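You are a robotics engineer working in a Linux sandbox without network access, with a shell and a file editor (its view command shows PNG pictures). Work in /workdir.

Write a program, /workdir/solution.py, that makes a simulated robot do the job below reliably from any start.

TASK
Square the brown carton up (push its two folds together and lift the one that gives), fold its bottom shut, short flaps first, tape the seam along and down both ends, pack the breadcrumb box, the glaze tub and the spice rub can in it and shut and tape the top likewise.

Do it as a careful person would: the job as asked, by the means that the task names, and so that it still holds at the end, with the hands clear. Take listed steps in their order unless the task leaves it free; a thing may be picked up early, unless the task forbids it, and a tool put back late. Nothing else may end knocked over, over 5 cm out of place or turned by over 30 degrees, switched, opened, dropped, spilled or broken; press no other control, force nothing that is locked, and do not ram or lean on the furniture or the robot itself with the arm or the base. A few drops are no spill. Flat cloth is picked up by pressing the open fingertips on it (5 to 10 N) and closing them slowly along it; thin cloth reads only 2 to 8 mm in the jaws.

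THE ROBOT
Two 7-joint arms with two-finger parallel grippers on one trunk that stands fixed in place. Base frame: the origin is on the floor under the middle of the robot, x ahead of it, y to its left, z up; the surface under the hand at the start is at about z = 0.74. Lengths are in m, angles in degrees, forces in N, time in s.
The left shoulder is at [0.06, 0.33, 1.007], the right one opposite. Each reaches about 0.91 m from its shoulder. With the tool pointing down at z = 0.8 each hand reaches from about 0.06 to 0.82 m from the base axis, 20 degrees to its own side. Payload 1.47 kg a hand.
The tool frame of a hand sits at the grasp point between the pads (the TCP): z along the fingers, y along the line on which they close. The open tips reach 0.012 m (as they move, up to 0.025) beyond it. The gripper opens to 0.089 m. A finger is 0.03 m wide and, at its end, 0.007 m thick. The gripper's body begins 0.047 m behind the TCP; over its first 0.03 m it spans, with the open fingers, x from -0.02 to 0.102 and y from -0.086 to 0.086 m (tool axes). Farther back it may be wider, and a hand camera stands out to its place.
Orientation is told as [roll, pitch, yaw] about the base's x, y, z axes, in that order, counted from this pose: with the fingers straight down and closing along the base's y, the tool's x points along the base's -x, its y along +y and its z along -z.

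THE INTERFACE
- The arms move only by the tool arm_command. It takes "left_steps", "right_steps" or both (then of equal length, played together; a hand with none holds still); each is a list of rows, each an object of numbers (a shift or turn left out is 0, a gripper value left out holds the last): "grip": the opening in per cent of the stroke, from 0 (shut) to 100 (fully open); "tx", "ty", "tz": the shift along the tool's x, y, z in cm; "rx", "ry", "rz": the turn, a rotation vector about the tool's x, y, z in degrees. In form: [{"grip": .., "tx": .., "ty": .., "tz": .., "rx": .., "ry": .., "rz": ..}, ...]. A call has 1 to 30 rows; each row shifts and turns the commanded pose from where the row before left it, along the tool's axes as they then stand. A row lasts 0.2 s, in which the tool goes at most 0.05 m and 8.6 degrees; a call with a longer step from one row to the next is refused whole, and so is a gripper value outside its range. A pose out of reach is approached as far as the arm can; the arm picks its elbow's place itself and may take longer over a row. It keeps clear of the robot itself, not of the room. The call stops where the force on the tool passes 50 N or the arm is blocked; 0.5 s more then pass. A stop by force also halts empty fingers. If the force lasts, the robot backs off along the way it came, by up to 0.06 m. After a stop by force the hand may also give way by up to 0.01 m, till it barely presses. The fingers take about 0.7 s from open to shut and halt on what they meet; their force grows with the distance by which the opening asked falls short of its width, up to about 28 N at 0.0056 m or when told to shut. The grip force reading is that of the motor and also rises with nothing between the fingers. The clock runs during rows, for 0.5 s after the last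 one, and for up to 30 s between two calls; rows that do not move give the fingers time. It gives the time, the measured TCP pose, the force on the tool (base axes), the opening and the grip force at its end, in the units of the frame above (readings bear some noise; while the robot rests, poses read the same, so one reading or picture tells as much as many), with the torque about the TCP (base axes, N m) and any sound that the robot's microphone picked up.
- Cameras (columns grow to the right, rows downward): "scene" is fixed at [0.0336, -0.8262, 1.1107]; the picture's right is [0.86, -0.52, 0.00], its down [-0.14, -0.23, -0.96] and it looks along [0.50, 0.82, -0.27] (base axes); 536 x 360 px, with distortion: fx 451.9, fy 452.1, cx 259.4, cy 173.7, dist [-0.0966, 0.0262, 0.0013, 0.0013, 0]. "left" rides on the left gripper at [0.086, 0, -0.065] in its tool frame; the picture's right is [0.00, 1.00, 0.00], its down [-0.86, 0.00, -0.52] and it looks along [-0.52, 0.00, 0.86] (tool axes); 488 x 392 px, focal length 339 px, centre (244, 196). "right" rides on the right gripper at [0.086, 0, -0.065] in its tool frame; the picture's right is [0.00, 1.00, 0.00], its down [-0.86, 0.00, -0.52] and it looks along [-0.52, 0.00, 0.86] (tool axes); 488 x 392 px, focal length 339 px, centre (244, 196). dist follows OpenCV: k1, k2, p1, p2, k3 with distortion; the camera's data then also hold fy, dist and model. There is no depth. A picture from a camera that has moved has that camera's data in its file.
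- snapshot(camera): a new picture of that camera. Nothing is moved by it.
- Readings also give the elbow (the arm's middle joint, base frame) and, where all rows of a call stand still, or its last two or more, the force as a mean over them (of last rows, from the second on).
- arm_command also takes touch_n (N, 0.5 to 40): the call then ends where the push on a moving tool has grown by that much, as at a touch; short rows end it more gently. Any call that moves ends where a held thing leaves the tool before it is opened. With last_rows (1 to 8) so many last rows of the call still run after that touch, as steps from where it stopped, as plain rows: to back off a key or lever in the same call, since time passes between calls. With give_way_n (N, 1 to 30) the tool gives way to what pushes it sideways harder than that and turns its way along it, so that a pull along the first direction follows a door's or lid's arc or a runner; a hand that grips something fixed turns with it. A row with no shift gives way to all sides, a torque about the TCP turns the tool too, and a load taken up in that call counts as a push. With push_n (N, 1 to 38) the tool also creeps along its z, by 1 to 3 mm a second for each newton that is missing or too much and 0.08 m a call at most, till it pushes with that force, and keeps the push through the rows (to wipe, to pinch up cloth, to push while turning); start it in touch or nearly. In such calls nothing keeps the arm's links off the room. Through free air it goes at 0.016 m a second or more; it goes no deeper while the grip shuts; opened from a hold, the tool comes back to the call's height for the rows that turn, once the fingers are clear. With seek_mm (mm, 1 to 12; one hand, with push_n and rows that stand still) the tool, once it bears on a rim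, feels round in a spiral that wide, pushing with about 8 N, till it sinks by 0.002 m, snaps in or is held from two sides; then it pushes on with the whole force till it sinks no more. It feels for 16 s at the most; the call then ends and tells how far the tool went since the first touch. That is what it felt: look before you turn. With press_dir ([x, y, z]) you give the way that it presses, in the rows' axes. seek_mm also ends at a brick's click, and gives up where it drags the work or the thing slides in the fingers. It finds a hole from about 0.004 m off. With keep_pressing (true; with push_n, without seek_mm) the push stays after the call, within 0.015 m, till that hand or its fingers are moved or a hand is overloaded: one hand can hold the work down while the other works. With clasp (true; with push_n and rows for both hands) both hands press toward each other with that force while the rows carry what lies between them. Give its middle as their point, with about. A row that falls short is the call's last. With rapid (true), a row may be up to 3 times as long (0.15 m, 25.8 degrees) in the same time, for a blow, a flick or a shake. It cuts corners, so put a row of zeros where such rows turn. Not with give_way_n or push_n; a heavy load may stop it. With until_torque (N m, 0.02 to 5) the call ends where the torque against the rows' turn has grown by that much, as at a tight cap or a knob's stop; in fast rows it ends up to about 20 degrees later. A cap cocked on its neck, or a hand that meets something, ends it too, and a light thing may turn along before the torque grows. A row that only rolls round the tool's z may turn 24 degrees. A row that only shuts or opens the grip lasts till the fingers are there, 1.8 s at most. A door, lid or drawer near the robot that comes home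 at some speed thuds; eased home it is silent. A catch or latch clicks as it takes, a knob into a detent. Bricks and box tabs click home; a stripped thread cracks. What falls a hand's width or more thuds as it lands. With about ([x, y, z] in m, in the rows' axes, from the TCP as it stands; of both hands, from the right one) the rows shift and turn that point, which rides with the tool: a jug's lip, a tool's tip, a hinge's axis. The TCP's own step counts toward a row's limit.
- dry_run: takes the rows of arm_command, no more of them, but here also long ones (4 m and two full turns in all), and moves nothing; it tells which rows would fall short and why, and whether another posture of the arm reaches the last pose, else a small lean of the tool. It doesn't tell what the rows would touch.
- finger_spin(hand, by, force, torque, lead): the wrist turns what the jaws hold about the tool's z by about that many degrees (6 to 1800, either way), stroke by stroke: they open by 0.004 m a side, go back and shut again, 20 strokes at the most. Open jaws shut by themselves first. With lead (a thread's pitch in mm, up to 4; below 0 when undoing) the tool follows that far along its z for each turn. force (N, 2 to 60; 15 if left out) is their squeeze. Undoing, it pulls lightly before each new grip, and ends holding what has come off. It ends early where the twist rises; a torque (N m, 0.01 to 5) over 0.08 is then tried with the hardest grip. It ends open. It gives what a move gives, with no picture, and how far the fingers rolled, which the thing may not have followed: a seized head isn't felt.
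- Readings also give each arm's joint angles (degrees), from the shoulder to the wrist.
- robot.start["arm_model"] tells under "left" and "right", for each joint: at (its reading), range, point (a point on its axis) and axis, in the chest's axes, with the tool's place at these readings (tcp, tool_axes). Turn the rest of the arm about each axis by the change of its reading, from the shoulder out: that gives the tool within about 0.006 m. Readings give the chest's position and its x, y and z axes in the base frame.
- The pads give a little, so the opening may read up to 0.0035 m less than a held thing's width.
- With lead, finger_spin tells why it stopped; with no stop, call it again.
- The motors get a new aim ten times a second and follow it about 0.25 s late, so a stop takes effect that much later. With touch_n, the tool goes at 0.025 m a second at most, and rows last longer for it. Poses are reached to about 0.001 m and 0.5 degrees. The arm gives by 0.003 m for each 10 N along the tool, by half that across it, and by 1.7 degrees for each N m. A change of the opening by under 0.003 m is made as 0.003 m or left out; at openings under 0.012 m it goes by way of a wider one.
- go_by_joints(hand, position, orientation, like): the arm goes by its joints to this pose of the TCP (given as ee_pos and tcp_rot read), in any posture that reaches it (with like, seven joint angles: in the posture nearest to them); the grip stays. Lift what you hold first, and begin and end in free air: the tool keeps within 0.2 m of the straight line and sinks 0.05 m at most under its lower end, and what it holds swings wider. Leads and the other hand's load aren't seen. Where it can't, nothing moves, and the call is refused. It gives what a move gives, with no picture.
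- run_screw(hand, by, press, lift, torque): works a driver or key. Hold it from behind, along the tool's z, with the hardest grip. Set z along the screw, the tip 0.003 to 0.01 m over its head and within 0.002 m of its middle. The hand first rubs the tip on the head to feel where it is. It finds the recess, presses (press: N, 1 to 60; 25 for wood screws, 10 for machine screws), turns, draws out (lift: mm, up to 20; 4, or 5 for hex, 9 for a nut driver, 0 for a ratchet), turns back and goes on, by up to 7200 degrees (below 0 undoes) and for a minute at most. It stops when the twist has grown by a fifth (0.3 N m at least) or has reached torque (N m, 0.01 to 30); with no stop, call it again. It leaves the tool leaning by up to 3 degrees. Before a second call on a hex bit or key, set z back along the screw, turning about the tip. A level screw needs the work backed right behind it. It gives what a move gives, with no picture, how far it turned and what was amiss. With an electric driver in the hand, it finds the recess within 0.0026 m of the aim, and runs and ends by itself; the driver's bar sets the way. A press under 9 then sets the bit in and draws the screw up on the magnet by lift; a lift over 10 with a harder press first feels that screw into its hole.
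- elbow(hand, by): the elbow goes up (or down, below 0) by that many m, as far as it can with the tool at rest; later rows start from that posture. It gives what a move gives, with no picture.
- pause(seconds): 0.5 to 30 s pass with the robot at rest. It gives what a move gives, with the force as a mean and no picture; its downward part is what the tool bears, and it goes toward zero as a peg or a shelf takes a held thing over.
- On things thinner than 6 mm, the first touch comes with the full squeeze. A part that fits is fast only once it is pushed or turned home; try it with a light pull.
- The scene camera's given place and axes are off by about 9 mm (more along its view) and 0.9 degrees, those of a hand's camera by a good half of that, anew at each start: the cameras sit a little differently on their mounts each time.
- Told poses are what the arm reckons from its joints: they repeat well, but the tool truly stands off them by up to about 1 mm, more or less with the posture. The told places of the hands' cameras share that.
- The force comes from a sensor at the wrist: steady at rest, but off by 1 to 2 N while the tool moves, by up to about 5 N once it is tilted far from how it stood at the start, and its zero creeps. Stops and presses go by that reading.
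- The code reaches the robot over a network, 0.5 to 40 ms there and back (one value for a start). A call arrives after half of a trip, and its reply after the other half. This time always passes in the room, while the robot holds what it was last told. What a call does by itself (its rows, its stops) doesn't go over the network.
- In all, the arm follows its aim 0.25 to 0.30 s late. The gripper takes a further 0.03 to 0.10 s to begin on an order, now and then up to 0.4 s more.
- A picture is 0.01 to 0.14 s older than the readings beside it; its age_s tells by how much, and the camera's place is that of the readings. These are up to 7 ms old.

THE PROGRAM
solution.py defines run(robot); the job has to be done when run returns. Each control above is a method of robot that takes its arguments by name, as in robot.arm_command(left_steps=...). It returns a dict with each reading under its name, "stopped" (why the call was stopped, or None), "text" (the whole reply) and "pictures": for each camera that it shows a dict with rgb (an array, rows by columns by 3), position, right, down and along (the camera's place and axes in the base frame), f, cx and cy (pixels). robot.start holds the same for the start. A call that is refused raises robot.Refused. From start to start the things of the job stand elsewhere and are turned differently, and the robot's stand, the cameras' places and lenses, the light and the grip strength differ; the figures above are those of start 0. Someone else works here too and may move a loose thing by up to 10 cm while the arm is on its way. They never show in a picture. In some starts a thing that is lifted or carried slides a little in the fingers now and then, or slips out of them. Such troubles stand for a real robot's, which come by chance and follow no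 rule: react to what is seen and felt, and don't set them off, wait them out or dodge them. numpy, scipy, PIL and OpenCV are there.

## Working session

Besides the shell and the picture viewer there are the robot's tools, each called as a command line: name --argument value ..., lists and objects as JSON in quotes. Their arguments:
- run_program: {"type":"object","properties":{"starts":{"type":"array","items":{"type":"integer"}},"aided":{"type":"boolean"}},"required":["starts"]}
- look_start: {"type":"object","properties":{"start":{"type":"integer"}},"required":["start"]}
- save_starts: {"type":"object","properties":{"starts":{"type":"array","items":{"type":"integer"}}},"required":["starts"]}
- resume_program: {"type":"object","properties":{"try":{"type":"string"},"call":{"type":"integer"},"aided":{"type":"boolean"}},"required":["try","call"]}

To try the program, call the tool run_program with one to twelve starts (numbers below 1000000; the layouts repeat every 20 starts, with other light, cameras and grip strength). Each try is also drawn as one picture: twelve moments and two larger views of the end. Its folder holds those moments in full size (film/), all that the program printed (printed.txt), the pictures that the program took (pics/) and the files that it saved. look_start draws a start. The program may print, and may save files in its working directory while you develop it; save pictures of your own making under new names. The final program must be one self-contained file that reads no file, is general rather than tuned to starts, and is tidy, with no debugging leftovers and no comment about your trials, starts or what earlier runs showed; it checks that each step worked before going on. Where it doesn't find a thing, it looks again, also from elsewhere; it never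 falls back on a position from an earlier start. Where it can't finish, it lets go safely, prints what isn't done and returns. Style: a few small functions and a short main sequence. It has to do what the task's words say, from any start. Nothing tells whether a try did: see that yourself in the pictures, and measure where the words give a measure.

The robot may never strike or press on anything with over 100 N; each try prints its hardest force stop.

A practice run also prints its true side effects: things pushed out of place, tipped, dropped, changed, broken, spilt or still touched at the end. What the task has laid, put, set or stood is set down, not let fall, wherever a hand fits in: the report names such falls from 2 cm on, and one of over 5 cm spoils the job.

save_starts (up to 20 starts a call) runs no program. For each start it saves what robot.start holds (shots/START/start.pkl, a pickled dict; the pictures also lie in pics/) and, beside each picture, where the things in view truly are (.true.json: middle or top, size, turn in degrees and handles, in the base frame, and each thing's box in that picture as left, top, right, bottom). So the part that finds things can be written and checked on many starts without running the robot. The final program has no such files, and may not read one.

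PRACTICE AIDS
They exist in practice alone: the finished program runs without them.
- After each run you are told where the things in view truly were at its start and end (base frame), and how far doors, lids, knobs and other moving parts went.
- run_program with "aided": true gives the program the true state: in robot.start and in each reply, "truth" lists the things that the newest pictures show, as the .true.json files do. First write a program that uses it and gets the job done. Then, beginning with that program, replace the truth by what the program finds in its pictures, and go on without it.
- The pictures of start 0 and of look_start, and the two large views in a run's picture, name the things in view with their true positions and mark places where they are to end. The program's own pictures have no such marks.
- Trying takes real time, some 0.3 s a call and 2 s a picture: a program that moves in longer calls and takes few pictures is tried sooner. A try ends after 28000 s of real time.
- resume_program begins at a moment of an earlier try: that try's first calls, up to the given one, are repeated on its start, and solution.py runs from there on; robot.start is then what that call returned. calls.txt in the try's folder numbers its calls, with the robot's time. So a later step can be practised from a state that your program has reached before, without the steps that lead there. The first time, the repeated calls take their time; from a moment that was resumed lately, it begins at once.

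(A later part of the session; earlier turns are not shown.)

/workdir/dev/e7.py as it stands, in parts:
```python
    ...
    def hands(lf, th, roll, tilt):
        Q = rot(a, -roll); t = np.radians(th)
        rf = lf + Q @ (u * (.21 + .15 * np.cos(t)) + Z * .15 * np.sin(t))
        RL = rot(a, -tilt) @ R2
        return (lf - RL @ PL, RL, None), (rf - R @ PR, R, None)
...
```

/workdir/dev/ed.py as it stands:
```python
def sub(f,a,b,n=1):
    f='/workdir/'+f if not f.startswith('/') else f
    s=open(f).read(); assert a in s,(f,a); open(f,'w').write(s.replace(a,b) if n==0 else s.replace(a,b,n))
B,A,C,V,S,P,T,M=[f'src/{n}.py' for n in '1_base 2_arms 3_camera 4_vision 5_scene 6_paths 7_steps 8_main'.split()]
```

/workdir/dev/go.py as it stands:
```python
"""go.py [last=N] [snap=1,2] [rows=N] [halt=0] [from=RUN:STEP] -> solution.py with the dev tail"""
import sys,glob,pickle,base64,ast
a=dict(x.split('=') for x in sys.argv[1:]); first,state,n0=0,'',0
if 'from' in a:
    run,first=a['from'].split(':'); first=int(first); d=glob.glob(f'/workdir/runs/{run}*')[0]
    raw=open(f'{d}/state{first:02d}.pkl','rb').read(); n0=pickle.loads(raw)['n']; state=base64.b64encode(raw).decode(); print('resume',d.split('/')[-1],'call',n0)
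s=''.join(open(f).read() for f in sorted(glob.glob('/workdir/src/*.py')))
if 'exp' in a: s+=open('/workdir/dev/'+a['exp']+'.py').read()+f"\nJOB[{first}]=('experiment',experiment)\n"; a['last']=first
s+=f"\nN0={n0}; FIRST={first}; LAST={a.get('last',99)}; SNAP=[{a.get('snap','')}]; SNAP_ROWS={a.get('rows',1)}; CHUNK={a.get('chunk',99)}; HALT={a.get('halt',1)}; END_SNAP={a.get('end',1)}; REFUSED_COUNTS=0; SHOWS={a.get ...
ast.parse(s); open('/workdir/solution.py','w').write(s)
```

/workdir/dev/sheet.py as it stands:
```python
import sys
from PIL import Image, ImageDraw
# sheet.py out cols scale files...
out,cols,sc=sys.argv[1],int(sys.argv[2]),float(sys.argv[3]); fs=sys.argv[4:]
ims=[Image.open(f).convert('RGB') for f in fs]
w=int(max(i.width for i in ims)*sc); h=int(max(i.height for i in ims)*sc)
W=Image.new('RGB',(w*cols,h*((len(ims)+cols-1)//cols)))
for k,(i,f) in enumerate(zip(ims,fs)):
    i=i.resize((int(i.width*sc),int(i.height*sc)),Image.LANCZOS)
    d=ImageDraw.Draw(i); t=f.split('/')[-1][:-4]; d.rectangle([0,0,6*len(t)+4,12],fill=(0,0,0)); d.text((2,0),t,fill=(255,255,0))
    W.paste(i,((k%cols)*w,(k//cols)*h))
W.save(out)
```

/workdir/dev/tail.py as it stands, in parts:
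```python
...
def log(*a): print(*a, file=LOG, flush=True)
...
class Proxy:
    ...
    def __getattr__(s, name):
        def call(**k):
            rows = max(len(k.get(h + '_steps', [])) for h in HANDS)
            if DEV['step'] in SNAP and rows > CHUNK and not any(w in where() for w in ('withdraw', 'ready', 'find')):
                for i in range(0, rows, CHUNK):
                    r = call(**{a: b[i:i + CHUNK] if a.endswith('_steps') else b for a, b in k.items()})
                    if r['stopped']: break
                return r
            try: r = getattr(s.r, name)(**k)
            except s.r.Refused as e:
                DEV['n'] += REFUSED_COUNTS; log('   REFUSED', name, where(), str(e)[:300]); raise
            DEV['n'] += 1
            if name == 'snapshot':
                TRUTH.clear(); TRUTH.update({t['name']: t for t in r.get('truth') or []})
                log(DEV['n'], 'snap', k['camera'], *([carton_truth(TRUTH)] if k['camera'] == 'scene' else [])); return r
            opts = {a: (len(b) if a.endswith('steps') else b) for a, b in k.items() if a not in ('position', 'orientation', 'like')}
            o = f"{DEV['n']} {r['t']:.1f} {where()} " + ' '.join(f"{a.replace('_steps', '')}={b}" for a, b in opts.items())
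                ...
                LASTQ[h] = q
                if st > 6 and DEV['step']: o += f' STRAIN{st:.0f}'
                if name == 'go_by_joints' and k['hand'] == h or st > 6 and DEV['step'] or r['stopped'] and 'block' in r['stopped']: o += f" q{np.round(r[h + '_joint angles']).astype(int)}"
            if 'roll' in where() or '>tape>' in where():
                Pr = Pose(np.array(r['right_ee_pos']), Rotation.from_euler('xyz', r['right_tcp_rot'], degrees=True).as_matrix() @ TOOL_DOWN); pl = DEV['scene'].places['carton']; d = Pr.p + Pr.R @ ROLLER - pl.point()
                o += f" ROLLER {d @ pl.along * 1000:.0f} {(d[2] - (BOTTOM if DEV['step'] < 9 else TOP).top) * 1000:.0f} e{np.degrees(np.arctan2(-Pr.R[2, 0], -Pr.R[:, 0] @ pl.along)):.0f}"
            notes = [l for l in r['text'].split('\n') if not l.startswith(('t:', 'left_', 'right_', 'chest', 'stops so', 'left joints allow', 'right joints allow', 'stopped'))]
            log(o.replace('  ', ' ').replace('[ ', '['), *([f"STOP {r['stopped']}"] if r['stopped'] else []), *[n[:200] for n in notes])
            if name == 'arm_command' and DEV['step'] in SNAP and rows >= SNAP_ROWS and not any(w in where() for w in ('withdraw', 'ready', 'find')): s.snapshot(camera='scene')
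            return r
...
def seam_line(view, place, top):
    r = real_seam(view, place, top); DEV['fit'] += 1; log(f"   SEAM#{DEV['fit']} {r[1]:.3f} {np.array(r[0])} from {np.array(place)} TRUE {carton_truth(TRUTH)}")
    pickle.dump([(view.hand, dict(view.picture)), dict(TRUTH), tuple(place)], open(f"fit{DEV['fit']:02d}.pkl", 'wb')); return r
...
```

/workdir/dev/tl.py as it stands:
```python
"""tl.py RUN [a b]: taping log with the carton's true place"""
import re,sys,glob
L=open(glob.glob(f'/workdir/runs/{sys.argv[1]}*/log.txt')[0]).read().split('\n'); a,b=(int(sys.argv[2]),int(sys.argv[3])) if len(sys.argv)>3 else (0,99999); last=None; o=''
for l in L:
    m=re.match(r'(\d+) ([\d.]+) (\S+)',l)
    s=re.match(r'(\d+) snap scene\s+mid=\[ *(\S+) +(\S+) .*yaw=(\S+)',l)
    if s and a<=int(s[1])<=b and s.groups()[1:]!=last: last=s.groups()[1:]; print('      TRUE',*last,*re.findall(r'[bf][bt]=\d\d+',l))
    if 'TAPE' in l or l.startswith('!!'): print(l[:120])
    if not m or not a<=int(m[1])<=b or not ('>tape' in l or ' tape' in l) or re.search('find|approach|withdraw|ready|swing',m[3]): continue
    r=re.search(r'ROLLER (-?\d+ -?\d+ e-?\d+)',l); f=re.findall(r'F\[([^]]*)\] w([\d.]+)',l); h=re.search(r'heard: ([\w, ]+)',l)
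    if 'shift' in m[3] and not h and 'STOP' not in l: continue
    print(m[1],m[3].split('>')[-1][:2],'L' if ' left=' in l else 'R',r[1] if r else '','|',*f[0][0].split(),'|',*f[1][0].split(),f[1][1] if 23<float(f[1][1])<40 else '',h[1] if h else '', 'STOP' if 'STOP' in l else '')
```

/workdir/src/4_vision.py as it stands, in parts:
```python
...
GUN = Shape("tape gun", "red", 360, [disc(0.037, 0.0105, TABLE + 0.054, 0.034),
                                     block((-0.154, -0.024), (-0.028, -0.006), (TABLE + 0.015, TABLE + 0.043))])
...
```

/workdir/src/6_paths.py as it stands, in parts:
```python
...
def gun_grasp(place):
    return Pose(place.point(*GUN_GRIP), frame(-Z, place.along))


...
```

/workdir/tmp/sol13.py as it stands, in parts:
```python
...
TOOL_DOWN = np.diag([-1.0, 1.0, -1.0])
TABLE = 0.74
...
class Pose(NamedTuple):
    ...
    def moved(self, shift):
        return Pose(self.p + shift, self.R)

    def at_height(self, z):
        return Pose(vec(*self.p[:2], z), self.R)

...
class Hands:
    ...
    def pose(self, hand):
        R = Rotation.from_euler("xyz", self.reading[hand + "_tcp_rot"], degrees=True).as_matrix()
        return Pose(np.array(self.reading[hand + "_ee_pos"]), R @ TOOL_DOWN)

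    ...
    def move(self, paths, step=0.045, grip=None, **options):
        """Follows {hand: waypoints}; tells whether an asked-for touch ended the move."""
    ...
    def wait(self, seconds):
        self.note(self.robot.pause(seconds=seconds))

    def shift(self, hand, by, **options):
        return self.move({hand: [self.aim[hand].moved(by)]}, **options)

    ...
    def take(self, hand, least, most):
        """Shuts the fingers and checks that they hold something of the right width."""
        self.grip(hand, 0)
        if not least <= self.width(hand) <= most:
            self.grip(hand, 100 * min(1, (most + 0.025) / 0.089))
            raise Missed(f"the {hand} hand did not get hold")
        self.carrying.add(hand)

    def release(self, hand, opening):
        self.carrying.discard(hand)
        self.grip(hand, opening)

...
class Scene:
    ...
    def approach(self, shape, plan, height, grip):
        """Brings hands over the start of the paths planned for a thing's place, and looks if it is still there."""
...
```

```bash
cd /workdir
python3 - <<'E'
exec(open('dev/ed.py').read())
sub('dev/go.py',"REFUSED_COUNTS=0;","REFUSED_COUNTS=0; EYE={a.get('eye',0)};")
sub('dev/tail.py',"            return r\n        return call","""            if EYE and rows >= EYE and DEV['step'] in SNAP and 'scene' in DEV:
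                for h in list(DEV['scene'].hands.carrying):
                    s.snapshot(camera=h); g = TRUTH.get('red tape gun')
                    if g: Pr = Pose(np.array(r['right_ee_pos']), Rotation.from_euler('xyz', r['right_tcp_rot'], degrees=True).as_matrix() @ TOOL_DOWN); log('   INHAND', (Pr.R.T @ (g['centre'] - Pr.p) * 1000).round(), g.get('yaw'), g.get('tilt'), 'T', np.round(Pr.R.T @ r['right_wrist_torque'], 2))
            return r
        return call""")
sub('dev/tail.py',"DEV['step'] in SNAP and rows >= SNAP_ROWS and","DEV['step'] in SNAP and not EYE and rows >= SNAP_ROWS and")
E
python3 dev/go.py from=054_start4:6 last=6 snap=6 eye=2 chunk=4 shows=0
```

```text
resume 054_start4 call 125
```

resume_program --try "054_start4" --call 125 --aided true

```text
start 4: the program ran to its end; ended at 289 s after 102 calls; force stops 0; side effects: kit gun is still touched; picture: runs/055_start4/film.png
truly, at the start (base frame, m): breadcrumb box middle [0.52, 0.402, 0.76], turned 174.0 degrees; brown carton inside top [0.377, 0.046, 0.818], turned -96.0 degrees; glaze tub middle [0.533, 0.195, 0.761], turned 77.0 degrees; spice rub can middle [0.377, 0.39, 0.758], turned 138.0 degrees; brown carton left top flap middle [0.509, 0.063, 0.748], turned to 0.0 degrees (shut 90.0, open 0.0); brown carton front top flap middle [0.509, 0.033, 0.742], turned to 0.0 degrees (shut 90.0, open 0.0); brown carton left wall middle [0.424, 0.072, 0.748], turned to 2.0 degrees (shut 90.0, open 0.0); brown carton back top flap middle [0.494, -0.116, 0.751], turned to 0.0 degrees (shut 90.0, open 0.0); brown carton back wall middle [0.406, -0.107, 0.751], turned to 178.0 degrees (shut 90.0, open 0.0); brown carton left bottom flap middle [0.34, 0.08, 0.748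], turned to 0.0 degrees (shut 90.0, open 0.0); brown carton front bottom flap middle [0.333, 0.051, 0.742], turned to 0.0 degrees (shut 90.0, open 0.0); brown carton back bottom flap middle [0.318, -0.098, 0.751], turned to 0.0 degrees (shut 90.0, open 0.0); carton leaflet middle [0.795, -0.094, 0.873], turned -91.0 degrees
truly, at the end (base frame, m): brown carton middle [0.49, -0.127, 0.866], turned -174.0 degrees; breadcrumb box middle [0.52, 0.402, 0.76], turned 174.0 degrees; brown carton inside top [0.498, -0.203, 0.911], turned -174.0 degrees; glaze tub middle [0.533, 0.195, 0.761], turned 77.0 degrees; red tape gun middle [0.567, -0.099, 1.067], turned 112.0 degrees; brown carton front bottom flap middle [0.493, -0.157, 0.94], turned to 53.0 degrees (shut 90.0, open 0.0); brown carton left bottom flap middle [0.563, -0.195, 0.914], turned to 88.7 degrees (shut 90.0, open 0.0); brown carton front top flap middle [0.49, -0.123, 0.778], turned to -5.6 degrees (shut 90.0, open 0.0); brown carton right bottom flap middle [0.427, -0.212, 0.914], turned to 88.7 degrees (shut 90.0, open 0.0); brown carton left wall middle [0.601, -0.193, 0.866], turned to 87.7 degrees (shut 90.0, open 0.0); brown carton back bottom flap middle [0.497, -0.249, 0.94], turned to 53.0 degrees (shut 90.0, open 0.0); brown carton right wall middle [0.389, -0.214, 0.866], turned to 87.7 degrees (shut 90.0, open 0.0); brown carton back wall middle [0.5, -0.28, 0.866], turned to 92.3 degrees (shut 90.0, open 0.0); brown carton right top flap middle [0.389, -0.214, 0.781], turned to -0.0 degrees (shut 90.0, open 0.0); brown carton back top flap middle [0.5, -0.278, 0.778], turned to 2.6 degrees (shut 90.0, open 0.0); carton leaflet middle [0.795, -0.094, 0.873], turned -91.0 degrees
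truly, parts that move: brown carton left top flap turns from 90 (shut) to 0 (open) degrees: 0 at the start, 0 to 0 on the way, 0 at the end; brown carton front top flap turns from 90 (shut) to 0 (open) degrees: 0 at the start, -6.4 to 0.8 on the way, -5.6 at the end; brown carton left wall turns from 90 (shut) to 0 (open) degrees: 2 at the start, 2 to 135 on the way, 87.7 at the end; brown carton back top flap turns from 90 (shut) to 0 (open) degrees: 0 at the start, -0.1 to 3.3 on the way, 2.6 at the end; brown carton back wall turns from 90 (shut) to 0 (open) degrees: 178 at the start, 45 to 178 on the way, 92.3 at the end; brown carton left bottom flap turns from 90 (shut) to 0 (open) degrees: 0 at the start, 0 to 132.3 on the way, 88.7 at the end; brown carton front bottom flap turns from 90 (shut) to 0 (open) degrees: 0 at the start, 0 to 90.3 on the way, 53 at the end; brown carton back bottom flap turns from 90 (shut) to 0 (open) degrees: 0 at the start, -2.1 to 90.3 on the way, 53 at the end
!! 6 Missed('the left hand felt nothing to press on')
```

```bash
cd /workdir && grep -B2 "INHAND" runs/055_start4/log.txt | grep -v "snap\|^--" | sed 's/|L.*|R/R/; s/tape>//g; s/right=[0-9]* //; s/  */ /g' | paste - - | cut -c1-170; ls runs/055_start4/pics | grep right.png | tr '\n' ' '
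```

```text
148 228.4 tape R [0.48 -0.418 0.901] F[0.3 0.1 -3.8] w22.1	 INHAND [ 44. -17. 11.] -1.0 14 T [-0.11 -0.33 0. ]
150 229.8 tape R [0.488 -0.41 1.012] F[0.4 0.4 -4. ] w22.1	 INHAND [ 45. -17. 15.] -3.0 25 T [-0.14 -0.32 0.05]
152 231.3 tape R [0.523 -0.377 1.057] F[0.6 0.3 -3.7] w22.1	 INHAND [ 47. -17. 19.] -3.0 55 T [-0.18 -0.22 0.15]
154 232.7 tape R [0.557 -0.343 1.103] F[0.5 0.3 -3.6] w22.1	 INHAND [ 46. -16. 18.] 16.0 82 T [-0.15 -0.03 0.17]
156 234.7 tape R [0.59 -0.309 1.149] F[0.9 -0.2 -3.6] w22.1	 INHAND [ 46. -17. 18.] 69.0 108 T [-0.14 0.1 0.15]
158 236.1 tape R [0.63 -0.21 1.157] F[1.1 -0.8 -3.8] w22.1	 INHAND [ 51. -17. 18.] 91.0 114 T [-0.12 0.14 0.1 ]
160 237.4 tape R [0.67 -0.088 1.153] F[1.1 -0.5 -4.3] w22.1	 INHAND [ 50. -17. 18.] 110.0 113 T [-0.1 0.09 0.05]
162 238.9 tape R [0.67 -0.088 1.079] F[0.9 -0.1 -3.6] w22.1	 INHAND [ 51. -17. 17.] 110.0 113 T [-0.09 0.18 0.07]
164 240.6 tape R [0.67 -0.088 1.041] F[0.6 -0.3 -3.8] w22.1	 INHAND [ 51. -18. 17.] 110.0 113 T [-0.07 0.13 0.06]
185 256.4 roll R [0.643 -0.093 1.06 ] F[5.7 0.8 -4.3] w22.4 ROLLER -111 -34 e93	 INHAND [ 50. -19. 17.] 102.0 113 T [ 0.16 0.17 -0.83]
187 257.7 roll R [0.643 -0.093 1.078] F[5.5 0.8 -4.3] w22.4 ROLLER -111 -15 e93	 INHAND [ 50. -18. 18.] 102.0 113 T [ 0.17 0.1 -0.8 ]
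189 259.1 roll R [0.643 -0.093 1.097] F[5.5 0.3 -4.3] w22.4 ROLLER -111 4 e93	 INHAND [ 51. -18. 17.] 103.0 113 T [ 0.19 0.17 -0.83]
191 261.2 roll R [0.637 -0.093 1.115] F[0.8 0.3 -3.8] w22.1 ROLLER -100 23 e95	 INHAND [ 51. -18. 17.] 109.0 113 T [-0.1 0.15 0.06]
195 263.9 roll R [0.62 -0.097 1.114] F[4.1 -0.3 2.3] w22.1 ROLLER -89 20 e93	 INHAND [ 51. -18. 19.] 103.0 116 T [ 0.1 -0.1 -0.37]
197 265.3 roll R [0.601 -0.1 1.115] F[5.3 -0.3 4.1] w22.4 ROLLER -76 20 e91	 INHAND [ 51. -19. 19.] 98.0 117 T [ 0.17 -0.29 -0.62]
199 266.6 roll R [0.582 -0.102 1.115] F[5.3 0.7 3.1] w22.4 ROLLER -58 20 e90	 INHAND [ 51. -19. 19.] 96.0 117 T [ 0.11 -0.29 -0.58]
201 267.9 roll R [0.562 -0.105 1.115] F[2.8 -0.1 2.8] w22.1 ROLLER -40 19 e90	 INHAND [ 51. -18. 20.] 96.0 117 T [ 0.1 -0.2 -0.25]
203 268.9 roll R [0.552 -0.106 1.115] F[3.8 0.6 2.1] w22.1 ROLLER -32 19 e89	 INHAND [ 52. -18. 20.] 95.0 118 T [ 0.14 -0.26 -0.42]
205 269.9 steady_carton left=4 R [0.552 -0.106 1.113] F[0.4 0.5 -3.4] w22.1 ROLLER -28 17 e90 STOP stopped in row 3 (left hand): the held thing left the tool; the command
207 271.9 steady_carton left=4 R [0.552 -0.106 1.113] F[0.5 0.4 -3.5] w22.1 ROLLER -29 17 e90	 INHAND [ 51. -17. 24.] 99.0 121 T [-0.05 0.11 0.07]
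209 273.1 steady_carton left=3 R [0.552 -0.106 1.113] F[0.7 0.5 -3.8] w22.1 ROLLER -29 17 e90	 INHAND [ 51. -17. 24.] 99.0 121 T [-0.11 0.14 0.08]
212 280.0 steady_carton left=4 R [0.552 -0.106 1.113] F[0.6 0.5 -3.5] w22.1 ROLLER -29 17 e90	 INHAND [ 51. -17. 23.] 99.0 121 T [-0.1 0.11 0.09]
214 281.4 steady_carton left=4 R [0.552 -0.105 1.115] F[0.9 0.6 2.5] w22.1 ROLLER -28 19 e90	 INHAND [ 47. -17. 4.] 109.0 93 T [-0.07 -0.15 0.2 ]
171_right.png 178_right.png 180_right.png 182_right.png 184_right.png 186_right.png 189_right.png 191_right.png 193_right.png 195_right.png 217_right.png 219_right.png 221_right.png 223_right.png 228_right.png 230_right.png 232_right.png 234_right.png 236_right.png 238_right.png 240_right.png 242_right.png 246_right.png 248_right.png 
```

```bash
cd /workdir && head -c 600 runs/055_start4/calls.txt; echo; tail -3 runs/055_start4/calls.txt | cut -c1-300; for s in 1 2 3 4; do python3 dev/tl.py 054_start$s | grep " ro R -3[0-9] \| ro R -2[0-9] \|STOP" | head -8 | cut -c1-80 | sed "s/^/$s: /"; done; cat runs/054_start4/pics/*right.json | head -c 700; ls runs/054_start4; python3 dev/sheet.py tmp/a.png 3 0.8 runs/055_start4/pics/{171,178,180}_right.png
```

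```text
1 5.4 s go_by_joints
2 10.9 s go_by_joints
3 10.9 s snapshot
4 12.0 s arm_command
5 13.9 s go_by_joints
6 14.0 s snapshot
7 17.2 s go_by_joints
8 17.2 s snapshot
9 19.3 s go_by_joints
10 19.3 s snapshot
11 21.8 s go_by_joints
12 24.1 s go_by_joints
13 24.1 s snapshot
14 25.8 s go_by_joints
15 27.2 s go_by_joints
16 27.2 s snapshot
17 29.4 s go_by_joints
18 29.4 s snapshot
19 36.6 s arm_command
20 38.8 s go_by_joints
21 40.6 s go_by_joints
22 42.4 s arm_command
23 42.4 s snapshot
24 42.4 s snapshot
25 44.5 s arm_command
26 45.4 s arm_command
27 46.1 s arm_command
28 46.9 s arm_command
29 47.6 s
225 289.4 s arm_command
226 289.4 s snapshot
227 289.4 s snapshot
1: 200 ro R -31 15 e90 | 0.8 0.2 15.7 | 1. -0.1 6.6  rip, rip 
1: 201 st L -30 15 e90 | -0.2 -0.2 0. | -0.1 -0.5 -2.3   STOP
1: 233 ta R  | 0.4 0.5 2. | -0.1 0. -3.   STOP
2: 178 ro R -29 12 e90 | 1. 0.5 16.4 | 3.9 -0.4 10.3  rip, rip 
2: 179 st L -27 12 e91 | -0.2 -0.2 -0.2 | 2.5 -1.3 0.   STOP
2: 209 ta R  | 0.6 0.9 3.4 | -0.2 0.5 -3.5   STOP
3: 175 ro R -30 13 e90 | 0.9 0.5 16.8 | 1.2 0.1 5.9  rip, rip 
3: 176 st L -28 13 e90 | 0.1 0.1 0. | 0. -0.3 -1.8   STOP
3: 208 ta R  | 0.7 0.7 3.2 | 0.4 -0.2 -3.7   STOP
3: 446 ro R -30 15 e90 | -0.2 1.7 14.8 | 1.4 -0.3 7.7  rip, rip 
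3: 447 st L -30 15 e90 | -0.1 -0.4 -0.2 | 0.1 -0.2 -0.6   STOP
3: 478 ta R  | 0.7 0.7 2.4 | 0.4 -0.1 -3.4   STOP
4: 167 ro R -31 20 e90 | 0.4 0. 15.6 | 1.6 0.1 6.6   
4: 168 st L -30 20 e90 | -0.3 -0.2 0.1 | 1.1 0.2 -0.3   STOP
4: 202 ta R  | -1.1 -0.6 6.6 | 1. 0.5 -1.   STOP
{"position": [0.3765, -0.0153, 1.1058], "right": [-0.0003, 1.0, 0.0008], "down": [0.8553, -0.0002, 0.5182], "along": [0.5182, 0.0009, -0.8553], "f": 339.0, "cx": 244.0, "cy": 196.0, "age_s": 0.022}{"position": [0.4508, -0.2612, 1.2509], "right": [0.9459, -0.1673, 0.2782], "down": [-0.099, -0.9649, -0.2435], "along": [0.3092, 0.2028, -0.9291], "f": 339.0, "cx": 244.0, "cy": 196.0, "age_s": 0.026}{"position": [0.4203, -0.3005, 1.2506], "right": [-0.0029, -0.9993, -0.0389], "down": [-0.9969, 0.006, -0.0785], "along": [0.0786, 0.0385, -0.9961], "f": 339.0, "cx": 244.0, "cy": 196.0, "age_s": 0.035}{"position": [0.4511, -0.3613, 1.2004], "right": [-0.766, -0.4426, -0.4661], "down": [-0.5971, 0.758calls.txt
film
film.png
fit03.jpg
fit03.pkl
fit05.jpg
fit05.pkl
fit07.jpg
fit07.pkl
fit09.jpg
fit09.pkl
fit10.jpg
fit10.pkl
fit11.jpg
fit11.pkl
fit12.jpg
fit12.pkl
fit13.jpg
fit13.pkl
fit14.jpg
fit14.pkl
fit15.jpg
fit15.pkl
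fit16.jpg
fit16.pkl
fit17.jpg
fit17.pkl
fit18.jpg
fit18.pkl
fit19.jpg
fit19.pkl
fit20.pkl
fit21.jpg
fit21.pkl
fit22.jpg
fit22.pkl
log.txt
pics
printed.txt
solution.py
state00.pkl
state01.pkl
state02.pkl
state03.pkl
state04.pkl
state05.pkl
state06.pkl
```

View /workdir/tmp/a.png

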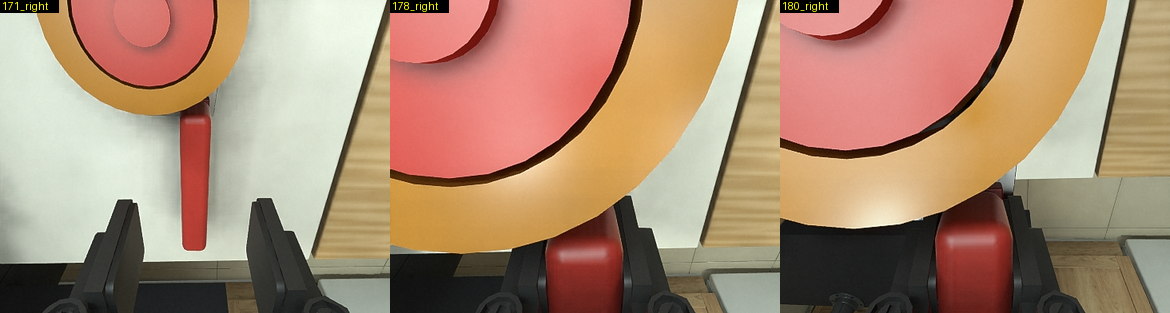

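```bash
cd /workdir && cat > dev/x1.py <<'E'

def experiment(scene):
    hands = scene.hands
    def inhand(tag):
        hands.robot.snapshot(camera='right'); g = TRUTH.get('red tape gun'); Pr = hands.pose('right')
        log('   INHAND', tag, (Pr.R.T @ (g['centre'] - Pr.p) * 1000).round(), g.get('yaw'), g.get('tilt'), 'T', np.round(Pr.R.T @ hands.reading['right_wrist_torque'], 2), 'grip', hands.reading['right_grip_force'])
    for i in range(4):
        grasp = gun_grasp(scene.approach(GUN, lambda g: {"right": [gun_grasp(g), gun_grasp(g).at_height(1)]}, TABLE + 0.15, grip=50))
        hands.move({"right": [grasp]}, step=0.015)
        hands.take("right", 0.017, 0.027); inhand('taken')
        hands.move({"right": [grasp.moved(Z * 0.03)]}, step=0.035); inhand('3cm')
        hands.wait(2); inhand('wait')
        hands.move({"right": [grasp.moved(Z * 0.13)]}, step=0.035); inhand('13cm')
        hands.wait(2); inhand('wait')
        hands.move({"right": [grasp.moved(Z * 0.23)]}, step=0.035); inhand('23cm')
        hands.move({"right": [grasp.moved(Z * 0.08)]}, step=0.035); inhand('8cm')
        hands.move({"right": [grasp]}, step=0.01); inhand('down')
        hands.release("right", 50)
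        hands.shift("right", Z * 0.1)
E
python3 dev/go.py from=054_start4:6 exp=x1 end=0
```

```text
resume 054_start4 call 125
```

resume_program --try "054_start4" --call 125 --aided true

```text
start 4: the program ran to its end; ended at 264 s after 65 calls; force stops 0; side effects: none; picture: runs/056_start4/film.png
truly, at the start (base frame, m): breadcrumb box middle [0.52, 0.402, 0.76], turned 174.0 degrees; brown carton inside top [0.377, 0.046, 0.818], turned -96.0 degrees; glaze tub middle [0.533, 0.195, 0.761], turned 77.0 degrees; spice rub can middle [0.377, 0.39, 0.758], turned 138.0 degrees; brown carton left top flap middle [0.509, 0.063, 0.748], turned to 0.0 degrees (shut 90.0, open 0.0); brown carton front top flap middle [0.509, 0.033, 0.742], turned to 0.0 degrees (shut 90.0, open 0.0); brown carton left wall middle [0.424, 0.072, 0.748], turned to 2.0 degrees (shut 90.0, open 0.0); brown carton back top flap middle [0.494, -0.116, 0.751], turned to 0.0 degrees (shut 90.0, open 0.0); brown carton back wall middle [0.406, -0.107, 0.751], turned to 178.0 degrees (shut 90.0, open 0.0); brown carton left bottom flap middle [0.34, 0.08, 0.748], turned to 0.0 degrees (shut 90.0, open 0.0); brown carton front bottom flap middle [0.333, 0.051, 0.742], turned to 0.0 degrees (shut 90.0, open 0.0); brown carton back bottom flap middle [0.318, -0.098, 0.751], turned to 0.0 degrees (shut 90.0, open 0.0); carton leaflet middle [0.795, -0.094, 0.873], turned -91.0 degrees
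truly, at the end (base frame, m): brown carton middle [0.48, -0.036, 0.866], turned -171.0 degrees; breadcrumb box middle [0.52, 0.402, 0.76], turned 174.0 degrees; brown carton inside top [0.492, -0.112, 0.911], turned -171.0 degrees; glaze tub middle [0.533, 0.195, 0.761], turned 77.0 degrees; red tape gun middle [0.456, -0.479, 0.768], turned 39.0 degrees; brown carton back wall middle [0.497, -0.189, 0.866], turned to 92.6 degrees (shut 90.0, open 0.0); brown carton front bottom flap middle [0.485, -0.067, 0.94], turned to 53.0 degrees (shut 90.0, open 0.0); brown carton back bottom flap middle [0.493, -0.162, 0.944], turned to 46.1 degrees (shut 90.0, open 0.0); brown carton right bottom flap middle [0.421, -0.125, 0.914], turned to 88.6 degrees (shut 90.0, open 0.0); brown carton right wall middle [0.383, -0.129, 0.866], turned to 87.4 degrees (shut 90.0, open 0.0); brown carton left bottom flap middle [0.556, -0.101, 0.914], turned to 88.8 degrees (shut 90.0, open 0.0); brown carton right top flap middle [0.383, -0.129, 0.782], turned to -0.0 degrees (shut 90.0, open 0.0); brown carton left wall middle [0.594, -0.097, 0.866], turned to 87.4 degrees (shut 90.0, open 0.0); red napkin middle [0.706, -0.665, 0.761], its own corners [[0.665, -0.645, 0.741], [0.691, -0.765, 0.743], [0.681, -0.605, 0.77], [0.716, -0.577, 0.74]], 20% lying open; brown carton front top flap middle [0.48, -0.037, 0.778], turned to 0.3 degrees (shut 90.0, open 0.0)
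truly, parts that move: brown carton left top flap turns from 90 (shut) to 0 (open) degrees: 0 at the start, 0 to 0 on the way, 0 at the end; brown carton front top flap turns from 90 (shut) to 0 (open) degrees: 0 at the start, 0 to 0.3 on the way, 0.3 at the end; brown carton left wall turns from 90 (shut) to 0 (open) degrees: 2 at the start, 2 to 87.4 on the way, 87.4 at the end; brown carton back top flap turns from 90 (shut) to 0 (open) degrees: 0 at the start, 0 to 0.7 on the way, 0.7 at the end; brown carton back wall turns from 90 (shut) to 0 (open) degrees: 178 at the start, 92.6 to 178 on the way, 92.6 at the end; brown carton left bottom flap turns from 90 (shut) to 0 (open) degrees: 0 at the start, 0 to 88.8 on the way, 88.8 at the end; brown carton front bottom flap turns from 90 (shut) to 0 (open) degrees: 0 at the start, 0 to 53 on the way, 53 at the end; brown carton back bottom flap turns from 90 (shut) to 0 (open) degrees: 0 at the start, 0 to 46.1 on the way, 46.1 at the end
!! 6 Missed('a thing slipped out of the fingers')
```

```bash
cd /workdir && grep "INHAND\|STOP\|!!" runs/056_start4/log.txt | sed 's/  */ /g' | cut -c1-110
```

```text
 INHAND taken [ 34. -17. 1.] -1.0 0 T [-0.16 0.01 0.1 ] grip 28.1
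 INHAND 3cm [ 34. -17. 1.] -1.0 1 T [-0.13 -0.33 0.01] grip 28.6
 INHAND wait [ 33. -17. 1.] 0.0 0 T [-0.17 -0.34 0. ] grip 28.1
 INHAND 13cm [ 34. -17. 1.] -1.0 0 T [-0.19 -0.29 0.01] grip 27.6
 INHAND wait [ 34. -17. 1.] 0.0 0 T [-0.16 -0.3 0.01] grip 27.7
 INHAND 23cm [ 34. -17. 2.] 0.0 0 T [-0.16 -0.3 0.01] grip 27.8
 INHAND 8cm [ 34. -17. 1.] 0.0 0 T [-0.16 -0.28 0. ] grip 28.0
 INHAND down [ 34. -17. 1.] 0.0 0 T [-0. -0.13 0. ] grip 27.6
 INHAND taken [ 35. -17. 1.] 0.0 0 T [-0. -0.05 -0.01] grip 27.3
 INHAND 3cm [ 35. -17. 1.] 0.0 1 T [-0.16 -0.33 0. ] grip 27.7
 INHAND wait [ 35. -17. 1.] 0.0 0 T [-0.14 -0.37 0. ] grip 27.7
 INHAND 13cm [ 35. -17. 1.] 0.0 0 T [-0.16 -0.33 0.01] grip 27.7
 INHAND wait [ 36. -17. 1.] 0.0 0 T [-0.13 -0.34 0.01] grip 27.7
 INHAND 23cm [ 35. -17. 2.] 0.0 0 T [-0.06 -0.31 0. ] grip 27.6
 INHAND 8cm [ 35. -17. 1.] 0.0 0 T [-0.14 -0.3 0. ] grip 28.1
 INHAND down [ 36. -17. 1.] 0.0 0 T [-0.04 -0.32 0.02] grip 28.0
 INHAND taken [ 36. -17. 1.] 0.0 0 T [-0.09 0.08 -0.11] grip 28.2
 INHAND 3cm [ 37. -17. 1.] 0.0 1 T [-0.09 -0.31 -0. ] grip 27.6
 INHAND wait [ 36. -17. 1.] 0.0 1 T [-0.14 -0.33 -0. ] grip 27.6
 INHAND 13cm [ 38. -17. 2.] 0.0 1 T [-0.19 -0.38 -0. ] grip 27.7
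 INHAND wait [ 38. -17. 1.] 0.0 1 T [-0.15 -0.31 -0. ] grip 27.8
 INHAND 23cm [ 37. -17. 1.] 0.0 1 T [-0.13 -0.29 -0.01] grip 27.8
189 264.4 experiment right=5 |L [0.439 0.03 1.177] F[0.1 -0.2 0. ] w0.0 |R [0.484 -0.42 0.894] F[0. 0.8 0.2] w
!!!! Missed('a thing slipped out of the fingers') 
```

```bash
cd /workdir
grep "STOP" runs/056_start4/log.txt | cut -c100-330; python3 dev/tl.py 054_start2 150 215 | grep -v " ta R" | awk '!/ pr / || /rip/ || NR%4==0' | cut -c1-100; python3 dev/sheet.py tmp/a.png 3 1 runs/054_start2/tape23.png runs/054_start3/tape{25,51}.png
```

```text
. 0.8 0.2] w0.0 STOP stopped in row 4 (right hand): the held thing left the tool; the commanded pose is now the measured one heard: thud
150 gr R -73 -147 e-0 | 0.9 1.6 17.2 | 0. 0.3 2.2   
155 pr R -127 -50 e95 | 0.8 1.4 16.9 | 2.9 -1.1 -1.9   
159 pr R -119 -51 e94 | -0.2 1. 16.9 | 5.1 -0.3 -1.5   
163 pr R -117 -51 e93 | -1.8 0.6 16.9 | 7.3 0.6 -1.5   
167 pr R -115 -51 e93 | -2.4 0.4 16.8 | 8.4 0.9 -1.3   
171 ro R -99 23 e95 | 1.1 0.8 16.6 | 2.9 -1.2 -2.  rip, rip 
175 pr R -99 13 e95 | 0.8 0.8 16.9 | 3.1 -1.2 -2.2   
178 ro R -29 12 e90 | 1. 0.5 16.4 | 3.9 -0.4 10.3  rip, rip 
179 st L -27 12 e91 | -0.2 -0.2 -0.2 | 2.5 -1.3 0.   STOP
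180 st L -28 12 e90 | -0.1 -0.3 -0.1 | 2.8 -1.3 -1.4   
182 st L -28 12 e90 | 0.4 -0.8 0.6 | 2.7 -1.1 -0.8   
184 pr L -28 12 e90 | 0.3 -0.7 1.4 | 2.6 -1. -1.4   
188 pr L -28 12 e90 | -2.4 0.3 15.4 | 2.9 -1.1 -1.8   
190 ro R 37 10 e65 | -1.2 -0.8 14.7 | 4.4 -0.6 15.2  rip, rip, rip, rip 
191 ro R 124 2 e45 | -1.4 -0.3 15.1 | 2.8 -1. -1.8  rip, rip, rip 
192 ro R 133 -16 e45 | -1.5 -0.3 15. | 2.8 -1.1 -1.6   
196 pr R 123 -16 e45 | -1.4 -0.1 15.2 | 2.6 -1.1 -1.7   
200 pr R 120 -18 e45 | -0.2 -1.2 14.6 | -1.3 -1.7 -1.1  rip 
204 pr R 117 -18 e46 | 0.6 -0.7 14.2 | -2.8 -3.3 -0.1   
205 ro R 117 -57 e54 | 1.4 0.5 14.1 | -2.6 -2.5 -0.6  rip, snap 
210 gr R -76 -147 e-0 | 1.2 -0.1 2.7 | -0.1 0.4 -0.1   
   TAPE#23 [0.12 0.11 0.09 0.09 0.03 0.04]
   TAPE#24 [0.63 0.64 0.69 0.66 0.47 0.44]
!!!! Missed('a thing slipped out of the fingers') 
```

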